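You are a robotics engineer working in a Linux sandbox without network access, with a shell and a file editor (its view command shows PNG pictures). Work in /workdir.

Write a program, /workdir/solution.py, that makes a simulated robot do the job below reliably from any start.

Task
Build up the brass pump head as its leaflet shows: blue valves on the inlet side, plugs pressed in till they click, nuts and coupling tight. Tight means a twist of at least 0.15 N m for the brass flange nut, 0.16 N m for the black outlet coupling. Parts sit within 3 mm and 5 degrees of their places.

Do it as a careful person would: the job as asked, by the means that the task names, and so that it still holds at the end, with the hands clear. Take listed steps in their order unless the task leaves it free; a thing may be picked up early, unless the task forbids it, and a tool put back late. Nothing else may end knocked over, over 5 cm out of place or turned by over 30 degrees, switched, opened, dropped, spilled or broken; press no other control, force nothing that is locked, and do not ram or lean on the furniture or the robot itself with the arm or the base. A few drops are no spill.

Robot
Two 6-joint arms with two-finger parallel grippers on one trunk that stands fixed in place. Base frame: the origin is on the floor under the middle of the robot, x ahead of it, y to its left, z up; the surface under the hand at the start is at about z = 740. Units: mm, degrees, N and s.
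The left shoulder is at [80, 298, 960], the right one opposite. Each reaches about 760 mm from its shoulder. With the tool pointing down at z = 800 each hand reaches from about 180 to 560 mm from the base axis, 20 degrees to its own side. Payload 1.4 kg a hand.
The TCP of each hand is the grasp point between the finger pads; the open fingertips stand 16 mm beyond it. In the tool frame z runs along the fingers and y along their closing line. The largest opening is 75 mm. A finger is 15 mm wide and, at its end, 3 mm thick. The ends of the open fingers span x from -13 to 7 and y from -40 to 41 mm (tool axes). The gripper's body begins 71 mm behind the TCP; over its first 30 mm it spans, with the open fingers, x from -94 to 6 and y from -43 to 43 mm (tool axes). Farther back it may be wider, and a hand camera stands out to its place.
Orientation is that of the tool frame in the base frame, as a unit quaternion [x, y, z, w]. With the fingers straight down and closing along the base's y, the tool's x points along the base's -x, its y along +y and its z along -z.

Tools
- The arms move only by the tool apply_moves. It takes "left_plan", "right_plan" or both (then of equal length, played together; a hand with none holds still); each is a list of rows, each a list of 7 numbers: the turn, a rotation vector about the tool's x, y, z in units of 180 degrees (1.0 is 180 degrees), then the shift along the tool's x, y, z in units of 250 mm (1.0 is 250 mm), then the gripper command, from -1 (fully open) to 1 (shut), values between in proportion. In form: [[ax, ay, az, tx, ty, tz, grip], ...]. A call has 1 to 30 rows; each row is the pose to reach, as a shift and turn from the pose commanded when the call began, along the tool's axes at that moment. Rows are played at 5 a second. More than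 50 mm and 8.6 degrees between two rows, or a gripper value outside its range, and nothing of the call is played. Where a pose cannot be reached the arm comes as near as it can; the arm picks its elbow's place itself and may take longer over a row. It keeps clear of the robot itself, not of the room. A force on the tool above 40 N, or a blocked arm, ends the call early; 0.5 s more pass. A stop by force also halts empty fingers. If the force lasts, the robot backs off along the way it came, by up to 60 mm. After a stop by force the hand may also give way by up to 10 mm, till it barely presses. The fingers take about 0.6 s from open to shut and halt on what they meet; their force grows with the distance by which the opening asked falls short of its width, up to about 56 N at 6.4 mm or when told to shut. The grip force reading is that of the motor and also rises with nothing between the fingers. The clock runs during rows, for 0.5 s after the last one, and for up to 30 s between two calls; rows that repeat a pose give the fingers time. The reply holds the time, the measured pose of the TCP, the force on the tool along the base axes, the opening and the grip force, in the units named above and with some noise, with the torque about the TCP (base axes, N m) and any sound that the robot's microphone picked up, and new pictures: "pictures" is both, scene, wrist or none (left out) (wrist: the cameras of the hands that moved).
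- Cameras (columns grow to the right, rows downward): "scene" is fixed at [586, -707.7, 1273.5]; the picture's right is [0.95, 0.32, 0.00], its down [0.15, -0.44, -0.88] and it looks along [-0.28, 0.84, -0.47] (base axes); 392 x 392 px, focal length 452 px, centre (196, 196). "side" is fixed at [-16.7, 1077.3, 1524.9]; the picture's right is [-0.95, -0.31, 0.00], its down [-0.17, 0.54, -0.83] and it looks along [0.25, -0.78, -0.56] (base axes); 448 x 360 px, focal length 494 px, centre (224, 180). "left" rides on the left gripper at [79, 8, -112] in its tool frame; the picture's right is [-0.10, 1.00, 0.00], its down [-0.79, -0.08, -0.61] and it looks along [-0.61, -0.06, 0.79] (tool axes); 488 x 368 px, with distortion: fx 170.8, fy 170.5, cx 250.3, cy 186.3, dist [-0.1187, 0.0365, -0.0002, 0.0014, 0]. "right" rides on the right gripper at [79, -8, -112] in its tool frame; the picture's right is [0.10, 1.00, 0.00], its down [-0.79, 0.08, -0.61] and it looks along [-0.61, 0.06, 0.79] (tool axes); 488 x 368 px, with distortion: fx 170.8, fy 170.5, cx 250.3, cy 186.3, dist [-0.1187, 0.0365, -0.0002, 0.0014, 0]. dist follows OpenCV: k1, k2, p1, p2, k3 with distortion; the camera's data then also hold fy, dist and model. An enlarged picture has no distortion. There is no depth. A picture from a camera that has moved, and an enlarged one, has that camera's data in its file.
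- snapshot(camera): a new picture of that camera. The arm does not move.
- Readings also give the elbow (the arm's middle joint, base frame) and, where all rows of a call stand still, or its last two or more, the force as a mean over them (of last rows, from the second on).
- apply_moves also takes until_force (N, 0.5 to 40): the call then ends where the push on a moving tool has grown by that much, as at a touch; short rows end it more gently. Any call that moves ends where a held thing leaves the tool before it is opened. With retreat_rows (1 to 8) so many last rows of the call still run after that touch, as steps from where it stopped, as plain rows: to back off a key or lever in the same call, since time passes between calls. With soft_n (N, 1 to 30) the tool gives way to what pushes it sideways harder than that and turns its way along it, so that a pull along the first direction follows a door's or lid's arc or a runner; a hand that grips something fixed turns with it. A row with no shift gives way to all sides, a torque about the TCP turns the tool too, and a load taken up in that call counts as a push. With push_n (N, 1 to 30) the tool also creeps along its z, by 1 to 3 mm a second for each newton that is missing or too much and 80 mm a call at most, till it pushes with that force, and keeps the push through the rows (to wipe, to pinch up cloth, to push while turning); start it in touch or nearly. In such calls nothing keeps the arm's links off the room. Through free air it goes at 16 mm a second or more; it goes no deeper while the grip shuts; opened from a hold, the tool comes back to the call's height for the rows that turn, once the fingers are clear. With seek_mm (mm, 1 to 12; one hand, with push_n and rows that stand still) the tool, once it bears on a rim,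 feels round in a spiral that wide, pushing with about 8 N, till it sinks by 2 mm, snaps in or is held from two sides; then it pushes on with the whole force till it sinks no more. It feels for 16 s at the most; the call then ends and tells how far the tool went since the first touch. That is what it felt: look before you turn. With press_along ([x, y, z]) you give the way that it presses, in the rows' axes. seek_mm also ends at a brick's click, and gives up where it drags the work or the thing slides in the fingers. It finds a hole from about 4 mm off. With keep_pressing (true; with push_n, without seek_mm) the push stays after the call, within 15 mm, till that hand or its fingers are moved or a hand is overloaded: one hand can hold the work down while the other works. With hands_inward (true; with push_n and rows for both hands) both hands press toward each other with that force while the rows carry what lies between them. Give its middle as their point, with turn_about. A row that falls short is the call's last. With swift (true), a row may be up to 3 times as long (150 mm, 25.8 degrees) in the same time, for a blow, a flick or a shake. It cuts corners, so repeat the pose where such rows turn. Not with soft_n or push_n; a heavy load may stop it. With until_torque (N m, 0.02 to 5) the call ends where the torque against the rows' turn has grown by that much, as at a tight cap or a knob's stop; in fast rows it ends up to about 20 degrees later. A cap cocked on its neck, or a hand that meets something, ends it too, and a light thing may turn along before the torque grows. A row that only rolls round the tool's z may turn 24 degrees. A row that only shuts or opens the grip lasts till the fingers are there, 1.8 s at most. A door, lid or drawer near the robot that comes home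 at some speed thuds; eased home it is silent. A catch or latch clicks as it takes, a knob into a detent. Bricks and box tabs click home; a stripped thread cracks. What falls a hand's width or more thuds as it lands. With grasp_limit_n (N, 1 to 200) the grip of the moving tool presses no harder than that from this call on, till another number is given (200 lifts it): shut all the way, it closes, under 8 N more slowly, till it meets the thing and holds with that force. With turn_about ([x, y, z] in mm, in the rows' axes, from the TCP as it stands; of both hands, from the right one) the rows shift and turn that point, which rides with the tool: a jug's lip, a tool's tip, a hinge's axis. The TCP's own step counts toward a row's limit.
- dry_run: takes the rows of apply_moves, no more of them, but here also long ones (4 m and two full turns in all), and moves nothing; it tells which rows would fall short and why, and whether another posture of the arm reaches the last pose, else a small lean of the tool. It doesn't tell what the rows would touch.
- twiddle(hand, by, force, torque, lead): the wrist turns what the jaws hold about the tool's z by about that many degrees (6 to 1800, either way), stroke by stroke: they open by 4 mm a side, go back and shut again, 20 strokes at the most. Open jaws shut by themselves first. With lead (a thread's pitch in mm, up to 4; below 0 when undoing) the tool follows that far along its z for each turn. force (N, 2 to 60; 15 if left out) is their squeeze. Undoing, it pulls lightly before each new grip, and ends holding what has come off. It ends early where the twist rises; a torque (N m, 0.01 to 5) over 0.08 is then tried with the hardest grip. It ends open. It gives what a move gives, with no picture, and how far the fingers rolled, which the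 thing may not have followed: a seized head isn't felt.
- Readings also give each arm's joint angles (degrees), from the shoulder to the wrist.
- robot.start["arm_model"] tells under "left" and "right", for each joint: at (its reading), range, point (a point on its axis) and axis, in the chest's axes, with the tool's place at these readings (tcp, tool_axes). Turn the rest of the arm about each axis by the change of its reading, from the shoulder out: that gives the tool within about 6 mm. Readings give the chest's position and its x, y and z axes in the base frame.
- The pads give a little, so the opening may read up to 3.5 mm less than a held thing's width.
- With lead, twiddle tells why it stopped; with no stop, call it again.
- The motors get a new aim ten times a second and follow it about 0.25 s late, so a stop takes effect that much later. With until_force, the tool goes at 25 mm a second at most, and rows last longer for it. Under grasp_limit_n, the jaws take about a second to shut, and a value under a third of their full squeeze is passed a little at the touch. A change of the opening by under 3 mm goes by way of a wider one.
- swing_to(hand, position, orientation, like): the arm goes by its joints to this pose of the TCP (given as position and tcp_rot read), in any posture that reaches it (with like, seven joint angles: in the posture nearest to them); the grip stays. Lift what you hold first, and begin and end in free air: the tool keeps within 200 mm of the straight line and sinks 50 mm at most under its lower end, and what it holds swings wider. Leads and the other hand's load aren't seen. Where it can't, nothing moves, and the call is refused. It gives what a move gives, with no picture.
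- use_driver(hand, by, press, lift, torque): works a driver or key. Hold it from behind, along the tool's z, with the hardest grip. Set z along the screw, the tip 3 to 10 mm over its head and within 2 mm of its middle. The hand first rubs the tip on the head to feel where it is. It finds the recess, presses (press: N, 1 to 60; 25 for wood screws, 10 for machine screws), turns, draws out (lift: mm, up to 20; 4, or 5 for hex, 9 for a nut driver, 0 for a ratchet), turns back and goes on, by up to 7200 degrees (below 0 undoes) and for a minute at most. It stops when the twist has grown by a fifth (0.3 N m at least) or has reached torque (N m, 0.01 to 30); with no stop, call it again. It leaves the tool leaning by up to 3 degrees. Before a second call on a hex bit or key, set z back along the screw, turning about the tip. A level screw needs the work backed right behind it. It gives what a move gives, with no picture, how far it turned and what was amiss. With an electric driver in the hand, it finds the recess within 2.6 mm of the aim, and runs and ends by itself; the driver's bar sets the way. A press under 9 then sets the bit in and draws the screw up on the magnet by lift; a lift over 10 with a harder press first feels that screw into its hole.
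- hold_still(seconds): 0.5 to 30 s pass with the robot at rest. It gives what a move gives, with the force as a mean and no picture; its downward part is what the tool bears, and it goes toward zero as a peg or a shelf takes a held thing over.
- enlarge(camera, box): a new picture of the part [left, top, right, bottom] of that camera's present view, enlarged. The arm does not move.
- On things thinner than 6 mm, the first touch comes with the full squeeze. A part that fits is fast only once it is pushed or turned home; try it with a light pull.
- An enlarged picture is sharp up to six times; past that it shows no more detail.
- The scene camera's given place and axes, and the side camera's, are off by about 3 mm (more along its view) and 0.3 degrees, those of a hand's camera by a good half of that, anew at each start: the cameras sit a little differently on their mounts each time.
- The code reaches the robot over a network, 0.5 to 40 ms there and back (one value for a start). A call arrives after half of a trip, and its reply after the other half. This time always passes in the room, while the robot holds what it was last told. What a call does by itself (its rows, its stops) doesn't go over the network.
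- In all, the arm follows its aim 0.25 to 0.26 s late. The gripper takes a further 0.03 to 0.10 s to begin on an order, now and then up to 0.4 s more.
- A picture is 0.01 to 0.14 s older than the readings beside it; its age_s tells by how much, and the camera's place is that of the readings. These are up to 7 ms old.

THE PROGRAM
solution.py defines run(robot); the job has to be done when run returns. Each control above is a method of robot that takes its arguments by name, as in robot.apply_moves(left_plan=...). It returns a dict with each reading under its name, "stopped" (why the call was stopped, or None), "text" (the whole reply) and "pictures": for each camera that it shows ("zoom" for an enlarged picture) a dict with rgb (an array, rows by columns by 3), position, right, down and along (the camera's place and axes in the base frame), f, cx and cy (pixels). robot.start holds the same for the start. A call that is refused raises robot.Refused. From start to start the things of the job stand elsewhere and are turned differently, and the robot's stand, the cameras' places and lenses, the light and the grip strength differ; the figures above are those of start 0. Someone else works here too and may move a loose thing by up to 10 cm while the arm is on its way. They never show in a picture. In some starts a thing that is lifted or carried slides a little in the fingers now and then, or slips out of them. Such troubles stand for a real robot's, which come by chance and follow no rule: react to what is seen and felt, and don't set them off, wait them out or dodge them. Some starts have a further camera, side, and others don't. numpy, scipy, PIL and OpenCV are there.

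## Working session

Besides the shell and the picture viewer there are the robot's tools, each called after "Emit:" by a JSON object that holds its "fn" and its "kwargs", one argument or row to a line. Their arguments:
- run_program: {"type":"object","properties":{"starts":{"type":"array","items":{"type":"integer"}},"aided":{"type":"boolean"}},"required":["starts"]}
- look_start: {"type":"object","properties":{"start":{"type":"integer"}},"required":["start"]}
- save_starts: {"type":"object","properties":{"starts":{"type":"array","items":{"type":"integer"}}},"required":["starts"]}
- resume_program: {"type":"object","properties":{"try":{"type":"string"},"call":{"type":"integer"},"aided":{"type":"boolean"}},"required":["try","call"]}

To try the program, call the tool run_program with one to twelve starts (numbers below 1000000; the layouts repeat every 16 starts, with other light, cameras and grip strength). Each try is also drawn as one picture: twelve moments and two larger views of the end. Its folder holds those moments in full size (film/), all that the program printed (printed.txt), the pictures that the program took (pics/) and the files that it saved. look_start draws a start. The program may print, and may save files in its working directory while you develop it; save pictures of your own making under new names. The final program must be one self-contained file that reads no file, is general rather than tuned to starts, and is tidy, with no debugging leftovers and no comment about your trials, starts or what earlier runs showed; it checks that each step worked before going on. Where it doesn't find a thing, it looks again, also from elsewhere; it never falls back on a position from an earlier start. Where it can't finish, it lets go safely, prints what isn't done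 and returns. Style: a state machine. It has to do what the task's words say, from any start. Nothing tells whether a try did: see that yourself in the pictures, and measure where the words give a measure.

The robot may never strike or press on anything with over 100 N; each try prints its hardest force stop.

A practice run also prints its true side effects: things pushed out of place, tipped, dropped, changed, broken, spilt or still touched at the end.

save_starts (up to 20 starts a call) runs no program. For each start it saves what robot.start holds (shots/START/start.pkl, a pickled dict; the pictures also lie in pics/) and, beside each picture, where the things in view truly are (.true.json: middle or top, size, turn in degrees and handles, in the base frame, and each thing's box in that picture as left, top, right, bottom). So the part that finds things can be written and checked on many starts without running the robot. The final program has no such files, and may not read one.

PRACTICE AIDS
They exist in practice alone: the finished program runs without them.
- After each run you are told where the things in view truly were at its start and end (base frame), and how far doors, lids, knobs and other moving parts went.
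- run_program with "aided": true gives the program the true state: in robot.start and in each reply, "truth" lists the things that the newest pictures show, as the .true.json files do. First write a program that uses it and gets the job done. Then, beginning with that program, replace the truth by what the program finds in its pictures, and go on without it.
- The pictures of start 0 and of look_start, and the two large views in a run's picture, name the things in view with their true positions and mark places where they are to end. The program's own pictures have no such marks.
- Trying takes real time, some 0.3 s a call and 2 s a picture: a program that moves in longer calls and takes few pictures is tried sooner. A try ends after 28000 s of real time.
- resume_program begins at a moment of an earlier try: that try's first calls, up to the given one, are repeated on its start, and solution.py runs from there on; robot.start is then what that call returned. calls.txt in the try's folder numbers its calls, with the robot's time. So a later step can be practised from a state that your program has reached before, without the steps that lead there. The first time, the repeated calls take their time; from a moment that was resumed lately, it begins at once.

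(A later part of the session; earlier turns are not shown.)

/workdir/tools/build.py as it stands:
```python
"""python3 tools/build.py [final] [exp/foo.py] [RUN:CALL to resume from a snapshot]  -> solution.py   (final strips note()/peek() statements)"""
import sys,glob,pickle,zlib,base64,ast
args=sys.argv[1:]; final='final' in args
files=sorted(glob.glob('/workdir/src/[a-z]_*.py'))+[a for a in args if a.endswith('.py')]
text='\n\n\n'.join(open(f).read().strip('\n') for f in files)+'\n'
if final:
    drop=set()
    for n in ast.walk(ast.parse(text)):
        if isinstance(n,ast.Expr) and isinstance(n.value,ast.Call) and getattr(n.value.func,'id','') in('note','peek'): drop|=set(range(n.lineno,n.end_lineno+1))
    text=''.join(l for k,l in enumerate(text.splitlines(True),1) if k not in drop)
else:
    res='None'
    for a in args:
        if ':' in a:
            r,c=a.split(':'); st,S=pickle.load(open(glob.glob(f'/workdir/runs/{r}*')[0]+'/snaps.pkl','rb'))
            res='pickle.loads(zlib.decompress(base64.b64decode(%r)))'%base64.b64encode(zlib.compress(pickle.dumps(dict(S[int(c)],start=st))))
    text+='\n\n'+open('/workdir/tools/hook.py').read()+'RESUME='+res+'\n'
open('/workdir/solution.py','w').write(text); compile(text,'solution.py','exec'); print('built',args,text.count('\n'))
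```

Emit:
{"fn": "run_program", "kwargs": {
  "starts": [152,136,56,24,8,72,120,168]
}}

```text
start 152: the program ran to its end; ended at 227 s after 157 calls; force stops 0; side effects: ph nut2 is still touched; picture: runs/030_start152/film.png
truly, at the start (base frame, mm): blue check valve middle [315.0, -8.0, 755.0], turned 14.0 degrees; blue check valve middle [316.0, 265.0, 755.0], turned -114.0 degrees; blue check valve middle [356.0, -47.0, 755.0], turned 11.0 degrees; black valve cover middle [426.0, -44.0, 756.0], turned -45.0 degrees; red check valve middle [545.0, 351.0, 755.0], turned -156.0 degrees; red check valve middle [486.0, 368.0, 755.0], turned 133.0 degrees; red check valve middle [520.0, 298.0, 755.0], turned -172.0 degrees; black valve cover middle [470.0, 1.0, 756.0], turned -45.0 degrees; large jetter middle [612.0, -115.0, 753.0], turned 167.0 degrees; valve plug middle [386.0, 227.0, 750.0], turned 11.0 degrees; valve plug middle [351.0, 354.0, 750.0], turned -72.0 degrees; valve plug middle [412.0, 343.0, 750.0], turned -145.0 degrees; brass flange nut middle [660.0, -215.0, 747.0], turned 41.0 degrees; brass flange nut middle [503.0, -154.0, 747.0], turned 20.0 degrees; valve plug middle [377.0, 88.0, 750.0], turned -105.0 degrees; valve plug middle [266.0, 167.0, 750.0], turned -139.0 degrees
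truly, at the end (base frame, mm): blue check valve middle [315.0, -8.0, 755.0], turned 14.0 degrees; blue check valve middle [316.0, 265.0, 755.0], turned -114.0 degrees; blue check valve middle [356.0, -47.0, 755.0], turned 11.0 degrees; black valve cover middle [422.0, -47.0, 756.0], turned -51.0 degrees; red check valve middle [545.0, 351.0, 755.0], turned -156.0 degrees; red check valve middle [486.0, 368.0, 755.0], turned 133.0 degrees; red check valve middle [520.0, 298.0, 755.0], turned -172.0 degrees; black valve cover middle [459.0, -7.0, 756.0], turned -66.0 degrees; large jetter middle [584.0, -140.0, 748.0], turned 122.0 degrees; valve plug middle [386.0, 227.0, 750.0], turned 11.0 degrees; valve plug middle [351.0, 354.0, 750.0], turned -72.0 degrees; valve plug middle [412.0, 343.0, 750.0], turned -145.0 degrees; brass flange nut middle [660.0, -215.0, 747.0], turned 41.0 degrees; brass flange nut middle [503.0, -154.0, 747.0], turned 20.0 degrees; valve plug middle [377.0, 88.0, 750.0], turned -105.0 degrees; valve plug middle [266.0, 167.0, 750.0], turned -139.0 degrees
got it
calls 157 sim 227 real 480 cpu 79

start 136: the program ran to its end; ended at 231 s after 158 calls; force stops 0; side effects: ph nut3 is still touched; picture: runs/030_start136/film.png
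truly, at the start (base frame, mm): blue check valve middle [315.0, -8.0, 755.0], turned 14.0 degrees; blue check valve middle [316.0, 265.0, 755.0], turned -114.0 degrees; blue check valve middle [356.0, -47.0, 755.0], turned 11.0 degrees; black valve cover middle [426.0, -44.0, 756.0], turned -45.0 degrees; red check valve middle [545.0, 351.0, 755.0], turned -156.0 degrees; red check valve middle [486.0, 368.0, 755.0], turned 133.0 degrees; red check valve middle [520.0, 298.0, 755.0], turned -172.0 degrees; black valve cover middle [470.0, 1.0, 756.0], turned -45.0 degrees; large jetter middle [612.0, -115.0, 753.0], turned 167.0 degrees; valve plug middle [386.0, 227.0, 750.0], turned 11.0 degrees; valve plug middle [351.0, 354.0, 750.0], turned -72.0 degrees; valve plug middle [412.0, 343.0, 750.0], turned -145.0 degrees; brass flange nut middle [660.0, -215.0, 747.0], turned 41.0 degrees; brass flange nut middle [503.0, -154.0, 747.0], turned 20.0 degrees; valve plug middle [377.0, 88.0, 750.0], turned -105.0 degrees; valve plug middle [266.0, 167.0, 750.0], turned -139.0 degrees
truly, at the end (base frame, mm): blue check valve middle [315.0, -8.0, 755.0], turned 14.0 degrees; blue check valve middle [316.0, 265.0, 755.0], turned -114.0 degrees; blue check valve middle [356.0, -47.0, 755.0], turned 11.0 degrees; black valve cover middle [422.0, -47.0, 756.0], turned -51.0 degrees; red check valve middle [545.0, 351.0, 755.0], turned -156.0 degrees; red check valve middle [486.0, 368.0, 755.0], turned 133.0 degrees; red check valve middle [520.0, 298.0, 755.0], turned -172.0 degrees; black valve cover middle [459.0, -8.0, 756.0], turned -67.0 degrees; large jetter middle [595.0, -126.0, 748.0], turned 122.0 degrees; valve plug middle [386.0, 227.0, 750.0], turned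 11.0 degrees; valve plug middle [351.0, 354.0, 750.0], turned -72.0 degrees; valve plug middle [412.0, 343.0, 750.0], turned -145.0 degrees; brass flange nut middle [660.0, -215.0, 747.0], turned 41.0 degrees; brass flange nut middle [503.0, -154.0, 747.0], turned 20.0 degrees; valve plug middle [377.0, 88.0, 750.0], turned -105.0 degrees; valve plug middle [266.0, 167.0, 750.0], turned -139.0 degrees
APPROACH: the nut doesn't lie as it did
got it
calls 158 sim 231 real 487 cpu 89

start 56: the program ran to its end; ended at 174 s after 123 calls; force stops 0; side effects: ph nut2 is still touched; ph nut2 does not stay where it was left; picture: runs/030_start56/film.png
truly, at the start (base frame, mm): blue check valve middle [315.0, -8.0, 755.0], turned 14.0 degrees; blue check valve middle [316.0, 265.0, 755.0], turned -114.0 degrees; blue check valve middle [356.0, -47.0, 755.0], turned 11.0 degrees; black valve cover middle [426.0, -44.0, 756.0], turned -45.0 degrees; red check valve middle [545.0, 351.0, 755.0], turned -156.0 degrees; red check valve middle [486.0, 368.0, 755.0], turned 133.0 degrees; red check valve middle [520.0, 298.0, 755.0], turned -172.0 degrees; black valve cover middle [470.0, 1.0, 756.0], turned -45.0 degrees; large jetter middle [612.0, -115.0, 753.0], turned 167.0 degrees; valve plug middle [386.0, 227.0, 750.0], turned 11.0 degrees; valve plug middle [351.0, 354.0, 750.0], turned -72.0 degrees; valve plug middle [412.0, 343.0, 750.0], turned -145.0 degrees; brass flange nut middle [660.0, -215.0, 747.0], turned 41.0 degrees; brass flange nut middle [503.0, -154.0, 747.0], turned 20.0 degrees; valve plug middle [377.0, 88.0, 750.0], turned -105.0 degrees; valve plug middle [266.0, 167.0, 750.0], turned -139.0 degrees
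truly, at the end (base frame, mm): blue check valve middle [315.0, -8.0, 755.0], turned 14.0 degrees; blue check valve middle [316.0, 265.0, 755.0], turned -114.0 degrees; blue check valve middle [356.0, -47.0, 755.0], turned 11.0 degrees; black valve cover middle [426.0, -44.0, 756.0], turned -45.0 degrees; red check valve middle [545.0, 351.0, 755.0], turned -156.0 degrees; red check valve middle [486.0, 368.0, 755.0], turned 133.0 degrees; red check valve middle [520.0, 298.0, 755.0], turned -172.0 degrees; black valve cover middle [470.0, 1.0, 756.0], turned -45.0 degrees; large jetter middle [612.0, -115.0, 753.0], turned 167.0 degrees; valve plug middle [386.0, 227.0, 750.0], turned 11.0 degrees; valve plug middle [351.0, 354.0, 750.0], turned -72.0 degrees; valve plug middle [412.0, 343.0, 750.0], turned -145.0 degrees; brass flange nut middle [660.0, -215.0, 747.0], turned 41.0 degrees; brass flange nut middle [503.0, -154.0, 747.0], turned 20.0 degrees; valve plug middle [377.0, 88.0, 750.0], turned -105.0 degrees; valve plug middle [266.0, 167.0, 750.0], turned -139.0 degrees
got it
calls 123 sim 174 real 376 cpu 66

start 24: the program ran to its end; ended at 214 s after 137 calls; force stops 0; side effects: ph nut2 is still touched; picture: runs/030_start24/film.png
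truly, at the start (base frame, mm): blue check valve middle [315.0, -8.0, 755.0], turned 14.0 degrees; blue check valve middle [316.0, 265.0, 755.0], turned -114.0 degrees; blue check valve middle [356.0, -47.0, 755.0], turned 11.0 degrees; black valve cover middle [426.0, -44.0, 756.0], turned -45.0 degrees; red check valve middle [545.0, 351.0, 755.0], turned -156.0 degrees; red check valve middle [486.0, 368.0, 755.0], turned 133.0 degrees; red check valve middle [520.0, 298.0, 755.0], turned -172.0 degrees; black valve cover middle [470.0, 1.0, 756.0], turned -45.0 degrees; large jetter middle [612.0, -115.0, 753.0], turned 167.0 degrees; valve plug middle [386.0, 227.0, 750.0], turned 11.0 degrees; valve plug middle [351.0, 354.0, 750.0], turned -72.0 degrees; valve plug middle [412.0, 343.0, 750.0], turned -145.0 degrees; brass flange nut middle [660.0, -215.0, 747.0], turned 41.0 degrees; brass flange nut middle [503.0, -154.0, 747.0], turned 20.0 degrees; valve plug middle [377.0, 88.0, 750.0], turned -105.0 degrees; valve plug middle [266.0, 167.0, 750.0], turned -139.0 degrees
truly, at the end (base frame, mm): blue check valve middle [315.0, -8.0, 755.0], turned 14.0 degrees; blue check valve middle [316.0, 265.0, 755.0], turned -114.0 degrees; blue check valve middle [356.0, -47.0, 755.0], turned 11.0 degrees; black valve cover middle [426.0, -44.0, 756.0], turned -45.0 degrees; red check valve middle [545.0, 351.0, 755.0], turned -156.0 degrees; red check valve middle [486.0, 368.0, 755.0], turned 133.0 degrees; red check valve middle [520.0, 298.0, 755.0], turned -172.0 degrees; black valve cover middle [470.0, 1.0, 756.0], turned -45.0 degrees; large jetter middle [612.0, -115.0, 753.0], turned 167.0 degrees; valve plug middle [386.0, 227.0, 750.0], turned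 11.0 degrees; valve plug middle [351.0, 354.0, 750.0], turned -72.0 degrees; valve plug middle [412.0, 343.0, 750.0], turned -145.0 degrees; brass flange nut middle [660.0, -215.0, 747.0], turned 41.0 degrees; brass flange nut middle [503.0, -154.0, 747.0], turned 20.0 degrees; valve plug middle [377.0, 88.0, 750.0], turned -105.0 degrees; valve plug middle [266.0, 167.0, 750.0], turned -139.0 degrees
got it
calls 137 sim 214 real 462 cpu 81

start 8: the program ran to its end; ended at 285 s after 172 calls; force stops 0; side effects: ph nut2 is still touched; ph nut2 does not stay where it was left; picture: runs/030_start8/film.png
truly, at the start (base frame, mm): blue check valve middle [315.0, -8.0, 755.0], turned 14.0 degrees; blue check valve middle [316.0, 265.0, 755.0], turned -114.0 degrees; blue check valve middle [356.0, -47.0, 755.0], turned 11.0 degrees; black valve cover middle [426.0, -44.0, 756.0], turned -45.0 degrees; red check valve middle [545.0, 351.0, 755.0], turned -156.0 degrees; red check valve middle [486.0, 368.0, 755.0], turned 133.0 degrees; red check valve middle [520.0, 298.0, 755.0], turned -172.0 degrees; black valve cover middle [470.0, 1.0, 756.0], turned -45.0 degrees; large jetter middle [612.0, -115.0, 753.0], turned 167.0 degrees; valve plug middle [386.0, 227.0, 750.0], turned 11.0 degrees; valve plug middle [351.0, 354.0, 750.0], turned -72.0 degrees; valve plug middle [412.0, 343.0, 750.0], turned -145.0 degrees; brass flange nut middle [660.0, -215.0, 747.0], turned 41.0 degrees; brass flange nut middle [503.0, -154.0, 747.0], turned 20.0 degrees; valve plug middle [377.0, 88.0, 750.0], turned -105.0 degrees; valve plug middle [266.0, 167.0, 750.0], turned -139.0 degrees
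truly, at the end (base frame, mm): blue check valve middle [315.0, -8.0, 755.0], turned 14.0 degrees; blue check valve middle [316.0, 265.0, 755.0], turned -114.0 degrees; blue check valve middle [356.0, -47.0, 755.0], turned 11.0 degrees; black valve cover middle [426.0, -44.0, 756.0], turned -45.0 degrees; red check valve middle [545.0, 351.0, 755.0], turned -156.0 degrees; red check valve middle [486.0, 368.0, 755.0], turned 133.0 degrees; red check valve middle [520.0, 298.0, 755.0], turned -172.0 degrees; black valve cover middle [470.0, 1.0, 756.0], turned -45.0 degrees; large jetter middle [612.0, -117.0, 753.0], turned 167.0 degrees; valve plug middle [386.0, 227.0, 750.0], turned 11.0 degrees; valve plug middle [351.0, 354.0, 750.0], turned -72.0 degrees; valve plug middle [412.0, 343.0, 750.0], turned -145.0 degrees; brass flange nut middle [660.0, -215.0, 747.0], turned 41.0 degrees; brass flange nut middle [503.0, -154.0, 747.0], turned 20.0 degrees; valve plug middle [377.0, 88.0, 750.0], turned -105.0 degrees; valve plug middle [266.0, 167.0, 750.0], turned -139.0 degrees
got it
calls 172 sim 285 real 559 cpu 107

start 72: the program ran to its end; ended at 212 s after 137 calls; force stops 0; side effects: ph nut2 is still touched; picture: runs/030_start72/film.png
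truly, at the start (base frame, mm): blue check valve middle [315.0, -8.0, 755.0], turned 14.0 degrees; blue check valve middle [316.0, 265.0, 755.0], turned -114.0 degrees; blue check valve middle [356.0, -47.0, 755.0], turned 11.0 degrees; black valve cover middle [426.0, -44.0, 756.0], turned -45.0 degrees; red check valve middle [545.0, 351.0, 755.0], turned -156.0 degrees; red check valve middle [486.0, 368.0, 755.0], turned 133.0 degrees; red check valve middle [520.0, 298.0, 755.0], turned -172.0 degrees; black valve cover middle [470.0, 1.0, 756.0], turned -45.0 degrees; large jetter middle [612.0, -115.0, 753.0], turned 167.0 degrees; valve plug middle [386.0, 227.0, 750.0], turned 11.0 degrees; valve plug middle [351.0, 354.0, 750.0], turned -72.0 degrees; valve plug middle [412.0, 343.0, 750.0], turned -145.0 degrees; brass flange nut middle [660.0, -215.0, 747.0], turned 41.0 degrees; brass flange nut middle [503.0, -154.0, 747.0], turned 20.0 degrees; valve plug middle [377.0, 88.0, 750.0], turned -105.0 degrees; valve plug middle [266.0, 167.0, 750.0], turned -139.0 degrees
truly, at the end (base frame, mm): blue check valve middle [315.0, -8.0, 755.0], turned 14.0 degrees; blue check valve middle [316.0, 265.0, 755.0], turned -114.0 degrees; blue check valve middle [356.0, -47.0, 755.0], turned 11.0 degrees; black valve cover middle [426.0, -44.0, 756.0], turned -45.0 degrees; red check valve middle [545.0, 351.0, 755.0], turned -156.0 degrees; red check valve middle [486.0, 368.0, 755.0], turned 133.0 degrees; red check valve middle [520.0, 298.0, 755.0], turned -172.0 degrees; black valve cover middle [470.0, 1.0, 756.0], turned -45.0 degrees; large jetter middle [612.0, -115.0, 753.0], turned 167.0 degrees; valve plug middle [386.0, 227.0, 750.0], turned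 11.0 degrees; valve plug middle [351.0, 354.0, 750.0], turned -72.0 degrees; valve plug middle [412.0, 343.0, 750.0], turned -145.0 degrees; brass flange nut middle [660.0, -215.0, 747.0], turned 41.0 degrees; brass flange nut middle [503.0, -154.0, 747.0], turned 20.0 degrees; valve plug middle [377.0, 88.0, 750.0], turned -105.0 degrees; valve plug middle [266.0, 167.0, 750.0], turned -139.0 degrees
got it
calls 137 sim 212 real 462 cpu 83

start 120: the program ran to its end; ended at 262 s after 161 calls; force stops 0; side effects: ph nut2 is still touched; picture: runs/030_start120/film.png
truly, at the start (base frame, mm): blue check valve middle [315.0, -8.0, 755.0], turned 14.0 degrees; blue check valve middle [316.0, 265.0, 755.0], turned -114.0 degrees; blue check valve middle [356.0, -47.0, 755.0], turned 11.0 degrees; black valve cover middle [426.0, -44.0, 756.0], turned -45.0 degrees; red check valve middle [545.0, 351.0, 755.0], turned -156.0 degrees; red check valve middle [486.0, 368.0, 755.0], turned 133.0 degrees; red check valve middle [520.0, 298.0, 755.0], turned -172.0 degrees; black valve cover middle [470.0, 1.0, 756.0], turned -45.0 degrees; large jetter middle [612.0, -115.0, 753.0], turned 167.0 degrees; valve plug middle [386.0, 227.0, 750.0], turned 11.0 degrees; valve plug middle [351.0, 354.0, 750.0], turned -72.0 degrees; valve plug middle [412.0, 343.0, 750.0], turned -145.0 degrees; brass flange nut middle [660.0, -215.0, 747.0], turned 41.0 degrees; brass flange nut middle [503.0, -154.0, 747.0], turned 20.0 degrees; valve plug middle [377.0, 88.0, 750.0], turned -105.0 degrees; valve plug middle [266.0, 167.0, 750.0], turned -139.0 degrees
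truly, at the end (base frame, mm): blue check valve middle [315.0, -8.0, 755.0], turned 14.0 degrees; blue check valve middle [316.0, 265.0, 755.0], turned -114.0 degrees; blue check valve middle [356.0, -47.0, 755.0], turned 11.0 degrees; black valve cover middle [425.0, -45.0, 756.0], turned -47.0 degrees; red check valve middle [545.0, 351.0, 755.0], turned -156.0 degrees; red check valve middle [486.0, 368.0, 755.0], turned 133.0 degrees; red check valve middle [520.0, 298.0, 755.0], turned -172.0 degrees; black valve cover middle [457.0, -5.0, 756.0], turned -60.0 degrees; large jetter middle [596.0, -123.0, 748.0], turned 122.0 degrees; valve plug middle [386.0, 227.0, 750.0], turned 11.0 degrees; valve plug middle [351.0, 354.0, 750.0], turned -72.0 degrees; valve plug middle [412.0, 343.0, 750.0], turned -145.0 degrees; brass flange nut middle [660.0, -215.0, 747.0], turned 41.0 degrees; brass flange nut middle [503.0, -154.0, 747.0], turned 20.0 degrees; valve plug middle [377.0, 88.0, 750.0], turned -105.0 degrees; valve plug middle [266.0, 167.0, 750.0], turned -139.0 degrees
got it
calls 161 sim 262 real 520 cpu 96

start 168: the program ran to its end; ended at 240 s after 155 calls; force stops 0; side effects: ph nut2 is still touched; picture: runs/030_start168/film.png
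truly, at the start (base frame, mm): blue check valve middle [315.0, -8.0, 755.0], turned 14.0 degrees; blue check valve middle [316.0, 265.0, 755.0], turned -114.0 degrees; blue check valve middle [356.0, -47.0, 755.0], turned 11.0 degrees; black valve cover middle [426.0, -44.0, 756.0], turned -45.0 degrees; red check valve middle [545.0, 351.0, 755.0], turned -156.0 degrees; red check valve middle [486.0, 368.0, 755.0], turned 133.0 degrees; red check valve middle [520.0, 298.0, 755.0], turned -172.0 degrees; black valve cover middle [470.0, 1.0, 756.0], turned -45.0 degrees; large jetter middle [612.0, -115.0, 753.0], turned 167.0 degrees; valve plug middle [386.0, 227.0, 750.0], turned 11.0 degrees; valve plug middle [351.0, 354.0, 750.0], turned -72.0 degrees; valve plug middle [412.0, 343.0, 750.0], turned -145.0 degrees; brass flange nut middle [660.0, -215.0, 747.0], turned 41.0 degrees; brass flange nut middle [503.0, -154.0, 747.0], turned 20.0 degrees; valve plug middle [377.0, 88.0, 750.0], turned -105.0 degrees; valve plug middle [266.0, 167.0, 750.0], turned -139.0 degrees
truly, at the end (base frame, mm): blue check valve middle [315.0, -8.0, 755.0], turned 14.0 degrees; blue check valve middle [316.0, 265.0, 755.0], turned -114.0 degrees; blue check valve middle [356.0, -47.0, 755.0], turned 11.0 degrees; black valve cover middle [426.0, -44.0, 756.0], turned -45.0 degrees; red check valve middle [545.0, 351.0, 755.0], turned -156.0 degrees; red check valve middle [486.0, 368.0, 755.0], turned 133.0 degrees; red check valve middle [520.0, 298.0, 755.0], turned -172.0 degrees; black valve cover middle [470.0, 1.0, 756.0], turned -45.0 degrees; large jetter middle [612.0, -116.0, 753.0], turned 167.0 degrees; valve plug middle [386.0, 227.0, 750.0], turned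 11.0 degrees; valve plug middle [351.0, 354.0, 750.0], turned -72.0 degrees; valve plug middle [412.0, 343.0, 750.0], turned -145.0 degrees; brass flange nut middle [660.0, -215.0, 747.0], turned 41.0 degrees; brass flange nut middle [503.0, -154.0, 747.0], turned 20.0 degrees; valve plug middle [377.0, 88.0, 750.0], turned -105.0 degrees; valve plug middle [266.0, 167.0, 750.0], turned -139.0 degrees
got it
calls 155 sim 240 real 489 cpu 84
```

```bash
cd /workdir && python3 tools/build.py final && python3 /tmp/tidy.py; rm -rf /tmp/src_v10; cp -r src /tmp/src_v10; cp solution.py /tmp/final_v10.py
```

```text
built ['final'] 2140
unused ['_', 'run']
edges {'eye'}
long []
[]
```

Emit:
{"fn": "run_program", "kwargs": {
  "starts": [184,148,149,150,151,153,154,155,156,157,158,159]
}}

```text
start 184: the program ran to its end; ended at 2685 s after 1645 calls; force stops 0; side effects: none; picture: runs/031_start184/film.png
truly, at the start (base frame, mm): blue check valve middle [315.0, -8.0, 755.0], turned 14.0 degrees; blue check valve middle [316.0, 265.0, 755.0], turned -114.0 degrees; blue check valve middle [356.0, -47.0, 755.0], turned 11.0 degrees; black valve cover middle [426.0, -44.0, 756.0], turned -45.0 degrees; red check valve middle [545.0, 351.0, 755.0], turned -156.0 degrees; red check valve middle [486.0, 368.0, 755.0], turned 133.0 degrees; red check valve middle [520.0, 298.0, 755.0], turned -172.0 degrees; black valve cover middle [470.0, 1.0, 756.0], turned -45.0 degrees; large jetter middle [612.0, -115.0, 753.0], turned 167.0 degrees; valve plug middle [386.0, 227.0, 750.0], turned 11.0 degrees; valve plug middle [351.0, 354.0, 750.0], turned -72.0 degrees; valve plug middle [412.0, 343.0, 750.0], turned -145.0 degrees; brass flange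 nut middle [660.0, -215.0, 747.0], turned 41.0 degrees; brass flange nut middle [503.0, -154.0, 747.0], turned 20.0 degrees; valve plug middle [377.0, 88.0, 750.0], turned -105.0 degrees; valve plug middle [266.0, 167.0, 750.0], turned -139.0 degrees
truly, at the end (base frame, mm): blue check valve middle [527.0, 78.0, 789.0], turned 28.0 degrees; blue check valve middle [497.0, 108.0, 789.0], turned -112.0 degrees; blue check valve middle [557.0, 48.0, 789.0], turned 40.0 degrees; black valve cover middle [565.0, 116.0, 812.0], turned -45.0 degrees; red check valve middle [565.0, 116.0, 789.0], turned 174.0 degrees; red check valve middle [535.0, 146.0, 789.0], turned 85.0 degrees; red check valve middle [596.0, 86.0, 789.0], turned 159.0 degrees; black valve cover middle [526.0, 78.0, 812.0], turned -45.0 degrees; valve plug middle [497.0, 109.0, 798.0], turned -4.0 degrees; valve plug middle [535.0, 147.0, 798.0], turned -102.0 degrees; valve plug middle [596.0, 86.0, 798.0], turned -175.0 degrees; brass flange nut middle [619.0, 63.0, 823.0], turned 151.0 degrees; brass flange nut middle [581.0, 24.0, 823.0], turned 31.0 degrees; valve plug middle [558.0, 48.0, 798.0], turned -104.0 degrees; valve plug middle [565.0, 116.0, 798.0], turned -78.0 degrees; valve plug middle [527.0, 78.0, 798.0], turned -45.0 degrees
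SCREW: the fingers didn't close on the coupling
The pump head is built up.

start 148: the program ran to its end; ended at 1879 s after 1101 calls; force stops 0; side effects: none; picture: runs/031_start148/film.png
truly, at the start (base frame, mm): blue check valve middle [376.0, 334.0, 755.0], turned -149.0 degrees; blue check valve middle [207.0, 160.0, 755.0], turned -144.0 degrees; blue check valve middle [589.0, 284.0, 755.0], turned 60.0 degrees; black valve cover middle [220.0, 18.0, 756.0], turned -90.0 degrees; red check valve middle [271.0, 162.0, 755.0], turned -116.0 degrees; red check valve middle [194.0, 291.0, 755.0], turned -104.0 degrees; red check valve middle [434.0, 362.0, 755.0], turned -175.0 degrees; black valve cover middle [288.0, 16.0, 756.0], turned -94.0 degrees; large jetter middle [276.0, -187.0, 753.0], turned -176.0 degrees; valve plug middle [288.0, 216.0, 750.0], turned -72.0 degrees; valve plug middle [351.0, 239.0, 750.0], turned 43.0 degrees; valve plug middle [450.0, 294.0, 750.0], turned -76.0 degrees; brass flange nut middle [542.0, -70.0, 747.0], turned 37.0 degrees; brass flange nut middle [274.0, -234.0, 747.0], turned -97.0 degrees; valve plug middle [470.0, 219.0, 750.0], turned 159.0 degrees; valve plug middle [502.0, -20.0, 750.0], turned -11.0 degrees
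truly, at the end (base frame, mm): blue check valve middle [378.0, 33.0, 789.0], turned 123.0 degrees; blue check valve middle [378.0, -11.0, 789.0], turned -84.0 degrees; blue check valve middle [378.0, 76.0, 789.0], turned 45.0 degrees; black valve cover middle [431.0, 33.0, 812.0], turned -90.0 degrees; red check valve middle [432.0, -10.0, 789.0], turned -126.0 degrees; red check valve middle [432.0, 76.0, 789.0], turned 129.0 degrees; red check valve middle [432.0, 33.0, 789.0], turned 140.0 degrees; black valve cover middle [378.0, 32.0, 812.0], turned -90.0 degrees; large jetter middle [405.0, -96.0, 811.0], turned -162.0 degrees; valve plug middle [432.0, 33.0, 798.0], turned -87.0 degrees; valve plug middle [378.0, 76.0, 798.0], turned -2.0 degrees; valve plug middle [432.0, 76.0, 798.0], turned -121.0 degrees; brass flange nut middle [378.0, 109.0, 823.0], turned -7.0 degrees; brass flange nut middle [432.0, -43.0, 823.0], turned -50.0 degrees; valve plug middle [432.0, -10.0, 798.0], turned 105.0 degrees; valve plug middle [378.0, -10.0, 798.0], turned 22.0 degrees
The pump head is built up.

start 149: the program ran to its end; ended at 2100 s after 1322 calls; force stops 0; side effects: none; picture: runs/031_start149/film.png
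truly, at the start (base frame, mm): blue check valve middle [391.0, 308.0, 755.0], turned -175.0 degrees; blue check valve middle [227.0, 122.0, 755.0], turned -75.0 degrees; blue check valve middle [529.0, 56.0, 755.0], turned 144.0 degrees; black valve cover middle [218.0, -38.0, 756.0], turned -95.0 degrees; red check valve middle [495.0, 170.0, 755.0], turned 64.0 degrees; red check valve middle [283.0, 328.0, 755.0], turned -72.0 degrees; red check valve middle [365.0, 177.0, 755.0], turned -161.0 degrees; black valve cover middle [287.0, -27.0, 756.0], turned -95.0 degrees; large jetter middle [539.0, -140.0, 753.0], turned -23.0 degrees; valve plug middle [429.0, 199.0, 750.0], turned -124.0 degrees; valve plug middle [319.0, 268.0, 750.0], turned 64.0 degrees; valve plug middle [283.0, 209.0, 750.0], turned 75.0 degrees; brass flange nut middle [522.0, -16.0, 747.0], turned -165.0 degrees; brass flange nut middle [512.0, -88.0, 747.0], turned -161.0 degrees; valve plug middle [454.0, 253.0, 750.0], turned -92.0 degrees; valve plug middle [277.0, 119.0, 750.0], turned -170.0 degrees
truly, at the end (base frame, mm): blue check valve middle [378.0, 26.0, 789.0], turned -175.0 degrees; blue check valve middle [378.0, -17.0, 789.0], turned -47.0 degrees; blue check valve middle [378.0, -60.0, 789.0], turned 113.0 degrees; black valve cover middle [431.0, -18.0, 812.0], turned -90.0 degrees; red check valve middle [432.0, -60.0, 789.0], turned 34.0 degrees; red check valve middle [432.0, 26.0, 789.0], turned -162.0 degrees; red check valve middle [432.0, -17.0, 789.0], turned -177.0 degrees; black valve cover middle [377.0, -17.0, 812.0], turned -90.0 degrees; large jetter middle [405.0, -145.0, 811.0], turned -18.0 degrees; valve plug middle [378.0, -17.0, 798.0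], turned -155.0 degrees; valve plug middle [432.0, -17.0, 798.0], turned 34.0 degrees; valve plug middle [378.0, 26.0, 798.0], turned 61.0 degrees; brass flange nut middle [378.0, 59.0, 823.0], turned 50.0 degrees; brass flange nut middle [378.0, -93.0, 823.0], turned -104.0 degrees; valve plug middle [432.0, -60.0, 798.0], turned -137.0 degrees; valve plug middle [378.0, -60.0, 798.0], turned 177.0 degrees
CARRY: the right arm was stopped: stopped in row 1 (right hand): the held thing left the tool; the commanded pose is now the measured one
The pump head is built up.

start 150: the program ran to its end; ended at 2033 s after 1263 calls; force stops 0; side effects: none; picture: runs/031_start150/film.png
truly, at the start (base frame, mm): blue check valve middle [414.0, 183.0, 755.0], turned -119.0 degrees; blue check valve middle [347.0, 183.0, 755.0], turned 83.0 degrees; blue check valve middle [386.0, 120.0, 755.0], turned -56.0 degrees; black valve cover middle [269.0, -36.0, 756.0], turned -81.0 degrees; red check valve middle [308.0, 263.0, 755.0], turned -134.0 degrees; red check valve middle [284.0, 190.0, 755.0], turned -130.0 degrees; red check valve middle [261.0, 271.0, 755.0], turned -122.0 degrees; black valve cover middle [331.0, -34.0, 756.0], turned -87.0 degrees; large jetter middle [353.0, -239.0, 753.0], turned -149.0 degrees; valve plug middle [411.0, 273.0, 750.0], turned 92.0 degrees; valve plug middle [560.0, 321.0, 750.0], turned 7.0 degrees; valve plug middle [326.0, 100.0, 750.0], turned -109.0 degrees; brass flange nut middle [288.0, -170.0, 747.0], turned -110.0 degrees; brass flange nut middle [494.0, -224.0, 747.0], turned -29.0 degrees; valve plug middle [474.0, 290.0, 750.0], turned 100.0 degrees; valve plug middle [528.0, 134.0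, 750.0], turned 21.0 degrees
truly, at the end (base frame, mm): blue check valve middle [428.0, -17.0, 789.0], turned -149.0 degrees; blue check valve middle [428.0, 26.0, 789.0], turned 37.0 degrees; blue check valve middle [428.0, -61.0, 789.0], turned -70.0 degrees; black valve cover middle [481.0, -18.0, 812.0], turned -90.0 degrees; red check valve middle [481.0, -17.0, 789.0], turned -136.0 degrees; red check valve middle [482.0, -60.0, 789.0], turned -175.0 degrees; red check valve middle [482.0, 25.0, 789.0], turned 104.0 degrees; black valve cover middle [427.0, -17.0, 812.0], turned -90.0 degrees; large jetter middle [455.0, -145.0, 811.0], turned -164.0 degrees; valve plug middle [482.0, -60.0, 798.0], turned 33.0 degrees; valve plug middle [482.0, 26.0, 798.0], turned -58.0 degrees; valve plug middle [428.0, -17.0, 798.0], turned -81.0 degrees; brass flange nut middle [482.0, 59.0, 823.0], turned -157.0 degrees; brass flange nut middle [482.0, -93.0, 823.0], turned 30.0 degrees; valve plug middle [482.0, -17.0, 798.0], turned 57.0 degrees; valve plug middle [428.0, 26.0, 798.0], turned -24.0 degrees
The pump head is built up.

start 151: the program ran to its end; ended at 2165 s after 1319 calls; force stops 0; side effects: none; picture: runs/031_start151/film.png
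truly, at the start (base frame, mm): blue check valve middle [465.0, 192.0, 755.0], turned -1.0 degrees; blue check valve middle [436.0, 54.0, 755.0], turned 158.0 degrees; blue check valve middle [506.0, 110.0, 755.0], turned -76.0 degrees; black valve cover middle [380.0, -72.0, 756.0], turned -90.0 degrees; red check valve middle [340.0, 156.0, 755.0], turned 157.0 degrees; red check valve middle [642.0, 130.0, 755.0], turned 77.0 degrees; red check valve middle [321.0, -150.0, 755.0], turned 13.0 degrees; black valve cover middle [430.0, -82.0, 756.0], turned -90.0 degrees; large jetter middle [359.0, -325.0, 753.0], turned -178.0 degrees; valve plug middle [431.0, 103.0, 750.0], turned -130.0 degrees; valve plug middle [691.0, 15.0, 750.0], turned 86.0 degrees; valve plug middle [364.0, 68.0, 750.0], turned 61.0 degrees; brass flange nut middle [584.0, -280.0, 747.0], turned 48.0 degrees; brass flange nut middle [679.0, -184.0, 747.0], turned 23.0 degrees; valve plug middle [688.0, 234.0, 750.0], turned 63.0 degrees; valve plug middle [397.0, 176.0, 750.0], turned 43.0 degrees
truly, at the end (base frame, mm): blue check valve middle [528.0, -25.0, 789.0], turned -34.0 degrees; blue check valve middle [528.0, -110.0, 789.0], turned 124.0 degrees; blue check valve middle [528.0, -68.0, 789.0], turned -92.0 degrees; black valve cover middle [581.0, -68.0, 812.0], turned -90.0 degrees; red check valve middle [582.0, -24.0, 789.0], turned 104.0 degrees; red check valve middle [582.0, -111.0, 789.0], turned 47.0 degrees; red check valve middle [582.0, -67.0, 789.0], turned -33.0 degrees; black valve cover middle [527.0, -68.0, 812.0], turned 90.0 degrees; large jetter middle [555.0, -195.0, 811.0], turned -157.0 degrees; valve plug middle [528.0, -67.0, 798.0], turned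 -147.0 degrees; valve plug middle [528.0, -110.0, 798.0], turned 70.0 degrees; valve plug middle [528.0, -24.0, 798.0], turned 45.0 degrees; brass flange nut middle [528.0, -143.0, 823.0], turned 122.0 degrees; brass flange nut middle [528.0, 9.0, 823.0], turned -94.0 degrees; valve plug middle [582.0, -25.0, 798.0], turned -3.0 degrees; valve plug middle [582.0, -68.0, 798.0], turned 13.0 degrees
The pump head is built up.

start 153: the program ran to its end; ended at 1860 s after 1043 calls; force stops 0; side effects: none; picture: runs/031_start153/film.png
truly, at the start (base frame, mm): blue check valve middle [532.0, 166.0, 755.0], turned -62.0 degrees; blue check valve middle [524.0, 29.0, 755.0], turned -133.0 degrees; blue check valve middle [542.0, 84.0, 755.0], turned 57.0 degrees; black valve cover middle [205.0, -82.0, 752.0], turned -86.0 degrees; red check valve middle [299.0, 172.0, 755.0], turned 12.0 degrees; red check valve middle [277.0, 360.0, 755.0], turned 80.0 degrees; red check valve middle [191.0, 347.0, 755.0], turned 73.0 degrees; black valve cover middle [296.0, 18.0, 756.0], turned -87.0 degrees; large jetter middle [348.0, -152.0, 753.0], turned -60.0 degrees; valve plug middle [522.0, 245.0, 750.0], turned -11.0 degrees; valve plug middle [381.0, 267.0, 750.0], turned 145.0 degrees; valve plug middle [422.0, 368.0, 750.0], turned -49.0 degrees; brass flange nut middle [282.0, -200.0, 747.0], turned 23.0 degrees; brass flange nut middle [486.0, -241.0, 747.0], turned 175.0 degrees; valve plug middle [223.0, 122.0, 750.0], turned -21.0 degrees; valve plug middle [214.0, 185.0, 750.0], turned 67.0 degrees
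truly, at the end (base frame, mm): blue check valve middle [378.0, 75.0, 789.0], turned -79.0 degrees; blue check valve middle [378.0, -10.0, 789.0], turned -166.0 degrees; blue check valve middle [378.0, 33.0, 789.0], turned 39.0 degrees; black valve cover middle [431.0, 32.0, 812.0], turned -90.0 degrees; red check valve middle [432.0, -10.0, 789.0], turned -19.0 degrees; red check valve middle [432.0, 32.0, 789.0], turned 9.0 degrees; red check valve middle [432.0, 76.0, 789.0], turned -51.0 degrees; black valve cover middle [377.0, 33.0, 812.0], turned -90.0 degrees; large jetter middle [405.0, -96.0, 811.0], turned -75.0 degrees; valve plug middle [432.0, -10.0, 798.0], turned -74.0 degrees; valve plug middle [378.0, 75.0, 798.0], turned 113.0 degrees; valve plug middle [432.0, 75.0, 798.0], turned -168.0 degrees; brass flange nut middle [378.0, -43.0, 823.0], turned 13.0 degrees; brass flange nut middle [378.0, 109.0, 823.0], turned 153.0 degrees; valve plug middle [378.0, 33.0, 798.0], turned -52.0 degrees; valve plug middle [432.0, 32.0, 798.0], turned 158.0 degrees
The pump head is built up.

start 154: the program ran to its end; ended at 2080 s after 1220 calls; force stops 0; side effects: none; picture: runs/031_start154/film.png
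truly, at the start (base frame, mm): blue check valve middle [269.0, 255.0, 755.0], turned -7.0 degrees; blue check valve middle [544.0, 381.0, 755.0], turned 26.0 degrees; blue check valve middle [656.0, 217.0, 755.0], turned 6.0 degrees; black valve cover middle [291.0, 13.0, 753.0], turned -85.0 degrees; red check valve middle [430.0, 242.0, 755.0], turned -42.0 degrees; red check valve middle [511.0, 210.0, 755.0], turned 159.0 degrees; red check valve middle [402.0, 298.0, 755.0], turned 55.0 degrees; black valve cover middle [390.0, -1.0, 756.0], turned -86.0 degrees; large jetter middle [385.0, -151.0, 753.0], turned -103.0 degrees; valve plug middle [599.0, 193.0, 750.0], turned -76.0 degrees; valve plug middle [620.0, 126.0, 750.0], turned -110.0 degrees; valve plug middle [521.0, 324.0, 750.0], turned 7.0 degrees; brass flange nut middle [590.0, -261.0, 747.0], turned -47.0 degrees; brass flange nut middle [332.0, -214.0, 747.0], turned -59.0 degrees; valve plug middle [676.0, 388.0, 750.0], turned 129.0 degrees; valve plug middle [469.0, 333.0, 750.0], turned 156.0 degrees
truly, at the end (base frame, mm): blue check valve middle [478.0, 33.0, 789.0], turned 24.0 degrees; blue check valve middle [478.0, 76.0, 789.0], turned -18.0 degrees; blue check valve middle [478.0, -10.0, 789.0], turned -24.0 degrees; black valve cover middle [531.0, 33.0, 812.0], turned 90.0 degrees; red check valve middle [532.0, 32.0, 789.0], turned -55.0 degrees; red check valve middle [532.0, -10.0, 789.0], turned 141.0 degrees; red check valve middle [532.0, 76.0, 789.0], turned 34.0 degrees; black valve cover middle [477.0, 33.0, 812.0], turned -90.0 degrees; large jetter middle [505.0, -95.0, 811.0], turned -105.0 degrees; valve plug middle [478.0, 75.0, 798.0], turned -123.0 degrees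; valve plug middle [478.0, -11.0, 798.0], turned -116.0 degrees; valve plug middle [532.0, -10.0, 798.0], turned -40.0 degrees; brass flange nut middle [532.0, -44.0, 823.0], turned -30.0 degrees; brass flange nut middle [532.0, 108.0, 823.0], turned -95.0 degrees; valve plug middle [532.0, 75.0, 798.0], turned -179.0 degrees; valve plug middle [532.0, 32.0, 798.0], turned 110.0 degrees
CARRY: the left arm was stopped: stopped in row 13 (left hand): the held thing left the tool; the commanded pose is now the measured one
SCREW: the fingers didn't close on the coupling
SCREW: the fingers didn't close on the coupling
SCREW: the fingers didn't close on the coupling
SCREW: the fingers didn't close on the coupling
SCREW: the fingers didn't close on the coupling
The pump head is built up.

start 155: the program ran to its end; ended at 2001 s after 1181 calls; force stops 0; side effects: none; picture: runs/031_start155/film.png
truly, at the start (base frame, mm): blue check valve middle [471.0, 196.0, 755.0], turned 129.0 degrees; blue check valve middle [394.0, 317.0, 755.0], turned 69.0 degrees; blue check valve middle [373.0, 78.0, 755.0], turned -28.0 degrees; black valve cover middle [320.0, -32.0, 756.0], turned -90.0 degrees; red check valve middle [271.0, -32.0, 755.0], turned -7.0 degrees; red check valve middle [323.0, 109.0, 755.0], turned -21.0 degrees; red check valve middle [610.0, 21.0, 755.0], turned -161.0 degrees; black valve cover middle [378.0, -56.0, 756.0], turned -91.0 degrees; large jetter middle [270.0, -295.0, 753.0], turned -121.0 degrees; valve plug middle [568.0, 145.0, 750.0], turned -100.0 degrees; valve plug middle [292.0, 246.0, 750.0], turned -122.0 degrees; valve plug middle [376.0, 140.0, 750.0], turned -112.0 degrees; brass flange nut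 middle [388.0, -241.0, 747.0], turned -72.0 degrees; brass flange nut middle [277.0, -163.0, 747.0], turned 85.0 degrees; valve plug middle [514.0, 357.0, 750.0], turned 164.0 degrees; valve plug middle [417.0, 267.0, 750.0], turned -7.0 degrees
truly, at the end (base frame, mm): blue check valve middle [478.0, -17.0, 789.0], turned 100.0 degrees; blue check valve middle [478.0, 26.0, 789.0], turned 26.0 degrees; blue check valve middle [478.0, -60.0, 789.0], turned -25.0 degrees; black valve cover middle [531.0, -17.0, 812.0], turned -90.0 degrees; red check valve middle [532.0, 26.0, 789.0], turned -48.0 degrees; red check valve middle [532.0, -17.0, 789.0], turned -50.0 degrees; red check valve middle [532.0, -60.0, 789.0], turned -178.0 degrees; black valve cover middle [477.0, -17.0, 812.0], turned -90.0 degrees; large jetter middle [505.0, -146.0, 811.0], turned 160.0 degrees; valve plug middle [478.0, -60.0, 798.0], turned -129.0 degrees; valve plug middle [532.0, -17.0, 798.0], turned -151.0 degrees; valve plug middle [478.0, -17.0, 798.0], turned -115.0 degrees; brass flange nut middle [478.0, -93.0, 823.0], turned -94.0 degrees; brass flange nut middle [478.0, 59.0, 823.0], turned -12.0 degrees; valve plug middle [532.0, 26.0, 798.0], turned 103.0 degrees; valve plug middle [478.0, 26.0, 798.0], turned -64.0 degrees
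The pump head is built up.

start 156: the program ran to its end; ended at 1998 s after 1206 calls; force stops 0; side effects: none; picture: runs/031_start156/film.png
truly, at the start (base frame, mm): blue check valve middle [488.0, 357.0, 755.0], turned -152.0 degrees; blue check valve middle [272.0, 191.0, 755.0], turned 48.0 degrees; blue check valve middle [324.0, 363.0, 755.0], turned 128.0 degrees; black valve cover middle [173.0, 48.0, 744.0], turned -91.0 degrees; red check valve middle [573.0, 415.0, 755.0], turned 171.0 degrees; red check valve middle [343.0, 230.0, 755.0], turned 78.0 degrees; red check valve middle [238.0, 418.0, 755.0], turned -170.0 degrees; black valve cover middle [286.0, 55.0, 756.0], turned -94.0 degrees; large jetter middle [386.0, -124.0, 753.0], turned -58.0 degrees; valve plug middle [296.0, 260.0, 750.0], turned 94.0 degrees; valve plug middle [221.0, 204.0, 750.0], turned 77.0 degrees; valve plug middle [174.0, 289.0, 750.0], turned 23.0 degrees; brass flange nut middle [506.0, 27.0, 747.0], turned 66.0 degrees; brass flange nut middle [276.0, -238.0, 747.0], turned 136.0 degrees; valve plug middle [634.0, 281.0, 750.0], turned 33.0 degrees; valve plug middle [510.0, 88.0, 750.0], turned 138.0 degrees
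truly, at the end (base frame, mm): blue check valve middle [378.0, 126.0, 789.0], turned 150.0 degrees; blue check valve middle [378.0, 40.0, 789.0], turned 34.0 degrees; blue check valve middle [377.0, 83.0, 789.0], turned 53.0 degrees; black valve cover middle [431.0, 83.0, 812.0], turned -90.0 degrees; red check valve middle [431.0, 82.0, 789.0], turned 129.0 degrees; red check valve middle [432.0, 39.0, 789.0], turned 115.0 degrees; red check valve middle [431.0, 126.0, 789.0], turned -168.0 degrees; black valve cover middle [378.0, 82.0, 812.0], turned -90.0 degrees; large jetter middle [405.0, -45.0, 811.0], turned -29.0 degrees; valve plug middle [378.0, 125.0, 798.0], turned 33.0 degrees; valve plug middle [432.0, 39.0, 798.0], turned -178.0 degrees; valve plug middle [432.0, 125.0, 798.0], turned 97.0 degrees; brass flange nut middle [378.0, 6.0, 823.0], turned 76.0 degrees; brass flange nut middle [432.0, 159.0, 823.0], turned 155.0 degrees; valve plug middle [432.0, 83.0, 798.0], turned 8.0 degrees; valve plug middle [378.0, 39.0, 798.0], turned 78.0 degrees
APPROACH: the red valve doesn't lie as it did
GRASP: the fingers didn't close on the plug
The pump head is built up.

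start 157: the program ran to its end; ended at 1928 s after 1080 calls; force stops 0; side effects: none; picture: runs/031_start157/film.png
truly, at the start (base frame, mm): blue check valve middle [435.0, 230.0, 755.0], turned 12.0 degrees; blue check valve middle [518.0, 3.0, 755.0], turned 116.0 degrees; blue check valve middle [228.0, 119.0, 755.0], turned 119.0 degrees; black valve cover middle [202.0, -111.0, 756.0], turned -97.0 degrees; red check valve middle [389.0, 46.0, 755.0], turned -43.0 degrees; red check valve middle [280.0, 40.0, 755.0], turned 178.0 degrees; red check valve middle [175.0, 162.0, 755.0], turned 42.0 degrees; black valve cover middle [285.0, -141.0, 756.0], turned -95.0 degrees; large jetter middle [373.0, -365.0, 753.0], turned 82.0 degrees; valve plug middle [300.0, 132.0, 750.0], turned 84.0 degrees; valve plug middle [489.0, -120.0, 750.0], turned 29.0 degrees; valve plug middle [339.0, 80.0, 750.0], turned 71.0 degrees; brass flange nut middle [531.0, -206.0, 747.0], turned -22.0 degrees; brass flange nut middle [455.0, -352.0, 747.0], turned 78.0 degrees; valve plug middle [492.0, 55.0, 750.0], turned -77.0 degrees; valve plug middle [431.0, 122.0, 750.0], turned 145.0 degrees
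truly, at the end (base frame, mm): blue check valve middle [378.0, -75.0, 789.0], turned -34.0 degrees; blue check valve middle [378.0, -161.0, 789.0], turned 85.0 degrees; blue check valve middle [378.0, -118.0, 789.0], turned 60.0 degrees; black valve cover middle [431.0, -117.0, 812.0], turned 90.0 degrees; red check valve middle [432.0, -118.0, 789.0], turned -50.0 degrees; red check valve middle [432.0, -161.0, 789.0], turned 163.0 degrees; red check valve middle [432.0, -75.0, 789.0], turned -93.0 degrees; black valve cover middle [377.0, -117.0, 812.0], turned -90.0 degrees; large jetter middle [405.0, -245.0, 811.0], turned 52.0 degrees; valve plug middle [432.0, -75.0, 798.0], turned 99.0 degrees; valve plug middle [378.0, -161.0, 798.0], turned 89.0 degrees; valve plug middle [378.0, -75.0, 798.0], turned 86.0 degrees; brass flange nut middle [378.0, -194.0, 823.0], turned 87.0 degrees; brass flange nut middle [432.0, -194.0, 823.0], turned 44.0 degrees; valve plug middle [432.0, -161.0, 798.0], turned -106.0 degrees; valve plug middle [432.0, -118.0, 798.0], turned 133.0 degrees
APPROACH: the red valve doesn't lie as it did
GRASP: the fingers didn't close on the cover
GRASP: the right arm didn't get there
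The pump head is built up.

start 158: the program ran to its end; ended at 2242 s after 1412 calls; force stops 0; side effects: none; picture: runs/031_start158/film.png
truly, at the start (base frame, mm): blue check valve middle [280.0, 353.0, 755.0], turned -80.0 degrees; blue check valve middle [377.0, 219.0, 755.0], turned 89.0 degrees; blue check valve middle [406.0, 372.0, 755.0], turned -47.0 degrees; black valve cover middle [189.0, 28.0, 751.0], turned -90.0 degrees; red check valve middle [204.0, 236.0, 755.0], turned -70.0 degrees; red check valve middle [470.0, 290.0, 755.0], turned 66.0 degrees; red check valve middle [575.0, 171.0, 755.0], turned -96.0 degrees; black valve cover middle [279.0, 14.0, 756.0], turned -78.0 degrees; large jetter middle [331.0, -265.0, 753.0], turned 16.0 degrees; valve plug middle [196.0, 296.0, 750.0], turned 178.0 degrees; valve plug middle [544.0, 309.0, 750.0], turned 95.0 degrees; valve plug middle [255.0, 191.0, 750.0], turned 71.0 degrees; brass flange nut middle [323.0, 217.0, 747.0], turned 59.0 degrees; brass flange nut middle [481.0, -217.0, 747.0], turned -85.0 degrees; valve plug middle [457.0, 360.0, 750.0], turned 44.0 degrees; valve plug middle [273.0, 282.0, 750.0], turned 17.0 degrees
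truly, at the end (base frame, mm): blue check valve middle [378.0, 33.0, 789.0], turned -155.0 degrees; blue check valve middle [378.0, -10.0, 789.0], turned -1.0 degrees; blue check valve middle [378.0, 76.0, 789.0], turned -50.0 degrees; black valve cover middle [431.0, 32.0, 812.0], turned 90.0 degrees; red check valve middle [432.0, 76.0, 789.0], turned 165.0 degrees; red check valve middle [432.0, 33.0, 789.0], turned 43.0 degrees; red check valve middle [432.0, -10.0, 789.0], turned -126.0 degrees; black valve cover middle [377.0, 32.0, 812.0], turned -90.0 degrees; large jetter middle [405.0, -96.0, 811.0], turned 29.0 degrees; valve plug middle [432.0, 75.0, 798.0], turned 117.0 degrees; valve plug middle [432.0, -10.0, 798.0], turned 32.0 degrees; valve plug middle [378.0, 33.0, 798.0], turned 20.0 degrees; brass flange nut middle [378.0, 109.0, 823.0], turned -93.0 degrees; brass flange nut middle [432.0, 109.0, 823.0], turned -145.0 degrees; valve plug middle [432.0, 33.0, 798.0], turned -10.0 degrees; valve plug middle [378.0, 76.0, 798.0], turned -73.0 degrees
The pump head is built up.

start 159: the program ran to its end; ended at 1991 s after 1180 calls; force stops 0; side effects: none; picture: runs/031_start159/film.png
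truly, at the start (base frame, mm): blue check valve middle [454.0, 222.0, 755.0], turned 20.0 degrees; blue check valve middle [496.0, 140.0, 755.0], turned -171.0 degrees; blue check valve middle [275.0, 159.0, 755.0], turned 153.0 degrees; black valve cover middle [192.0, -155.0, 754.0], turned -78.0 degrees; red check valve middle [281.0, 221.0, 755.0], turned -55.0 degrees; red check valve middle [513.0, -40.0, 755.0], turned -163.0 degrees; red check valve middle [214.0, 7.0, 755.0], turned -90.0 degrees; black valve cover middle [282.0, -142.0, 756.0], turned -81.0 degrees; large jetter middle [284.0, -403.0, 753.0], turned -13.0 degrees; valve plug middle [292.0, 87.0, 750.0], turned -118.0 degrees; valve plug middle [590.0, 112.0, 750.0], turned -152.0 degrees; valve plug middle [348.0, 55.0, 750.0], turned 162.0 degrees; brass flange nut middle [462.0, -369.0, 747.0], turned -4.0 degrees; brass flange nut middle [205.0, -422.0, 747.0], turned -39.0 degrees; valve plug middle [522.0, -90.0, 750.0], turned -51.0 degrees; valve plug middle [279.0, 19.0, 750.0], turned 151.0 degrees
truly, at the end (base frame, mm): blue check valve middle [378.0, -75.0, 789.0], turned -23.0 degrees; blue check valve middle [378.0, -161.0, 789.0], turned 141.0 degrees; blue check valve middle [378.0, -117.0, 789.0], turned 106.0 degrees; black valve cover middle [431.0, -117.0, 812.0], turned 90.0 degrees; red check valve middle [432.0, -74.0, 789.0], turned -84.0 degrees; red check valve middle [432.0, -161.0, 789.0], turned 172.0 degrees; red check valve middle [432.0, -118.0, 789.0], turned -137.0 degrees; black valve cover middle [377.0, -117.0, 812.0], turned -90.0 degrees; large jetter middle [405.0, -246.0, 811.0], turned 46.0 degrees; valve plug middle [432.0, -117.0, 798.0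], turned -148.0 degrees; valve plug middle [432.0, -74.0, 798.0], turned 147.0 degrees; valve plug middle [378.0, -75.0, 798.0], turned -178.0 degrees; brass flange nut middle [378.0, -42.0, 823.0], turned -83.0 degrees; brass flange nut middle [432.0, -193.0, 823.0], turned 80.0 degrees; valve plug middle [378.0, -161.0, 798.0], turned -20.0 degrees; valve plug middle [378.0, -118.0, 798.0], turned 122.0 degrees
APPROACH: the nut doesn't lie as it did
The pump head is built up.
```

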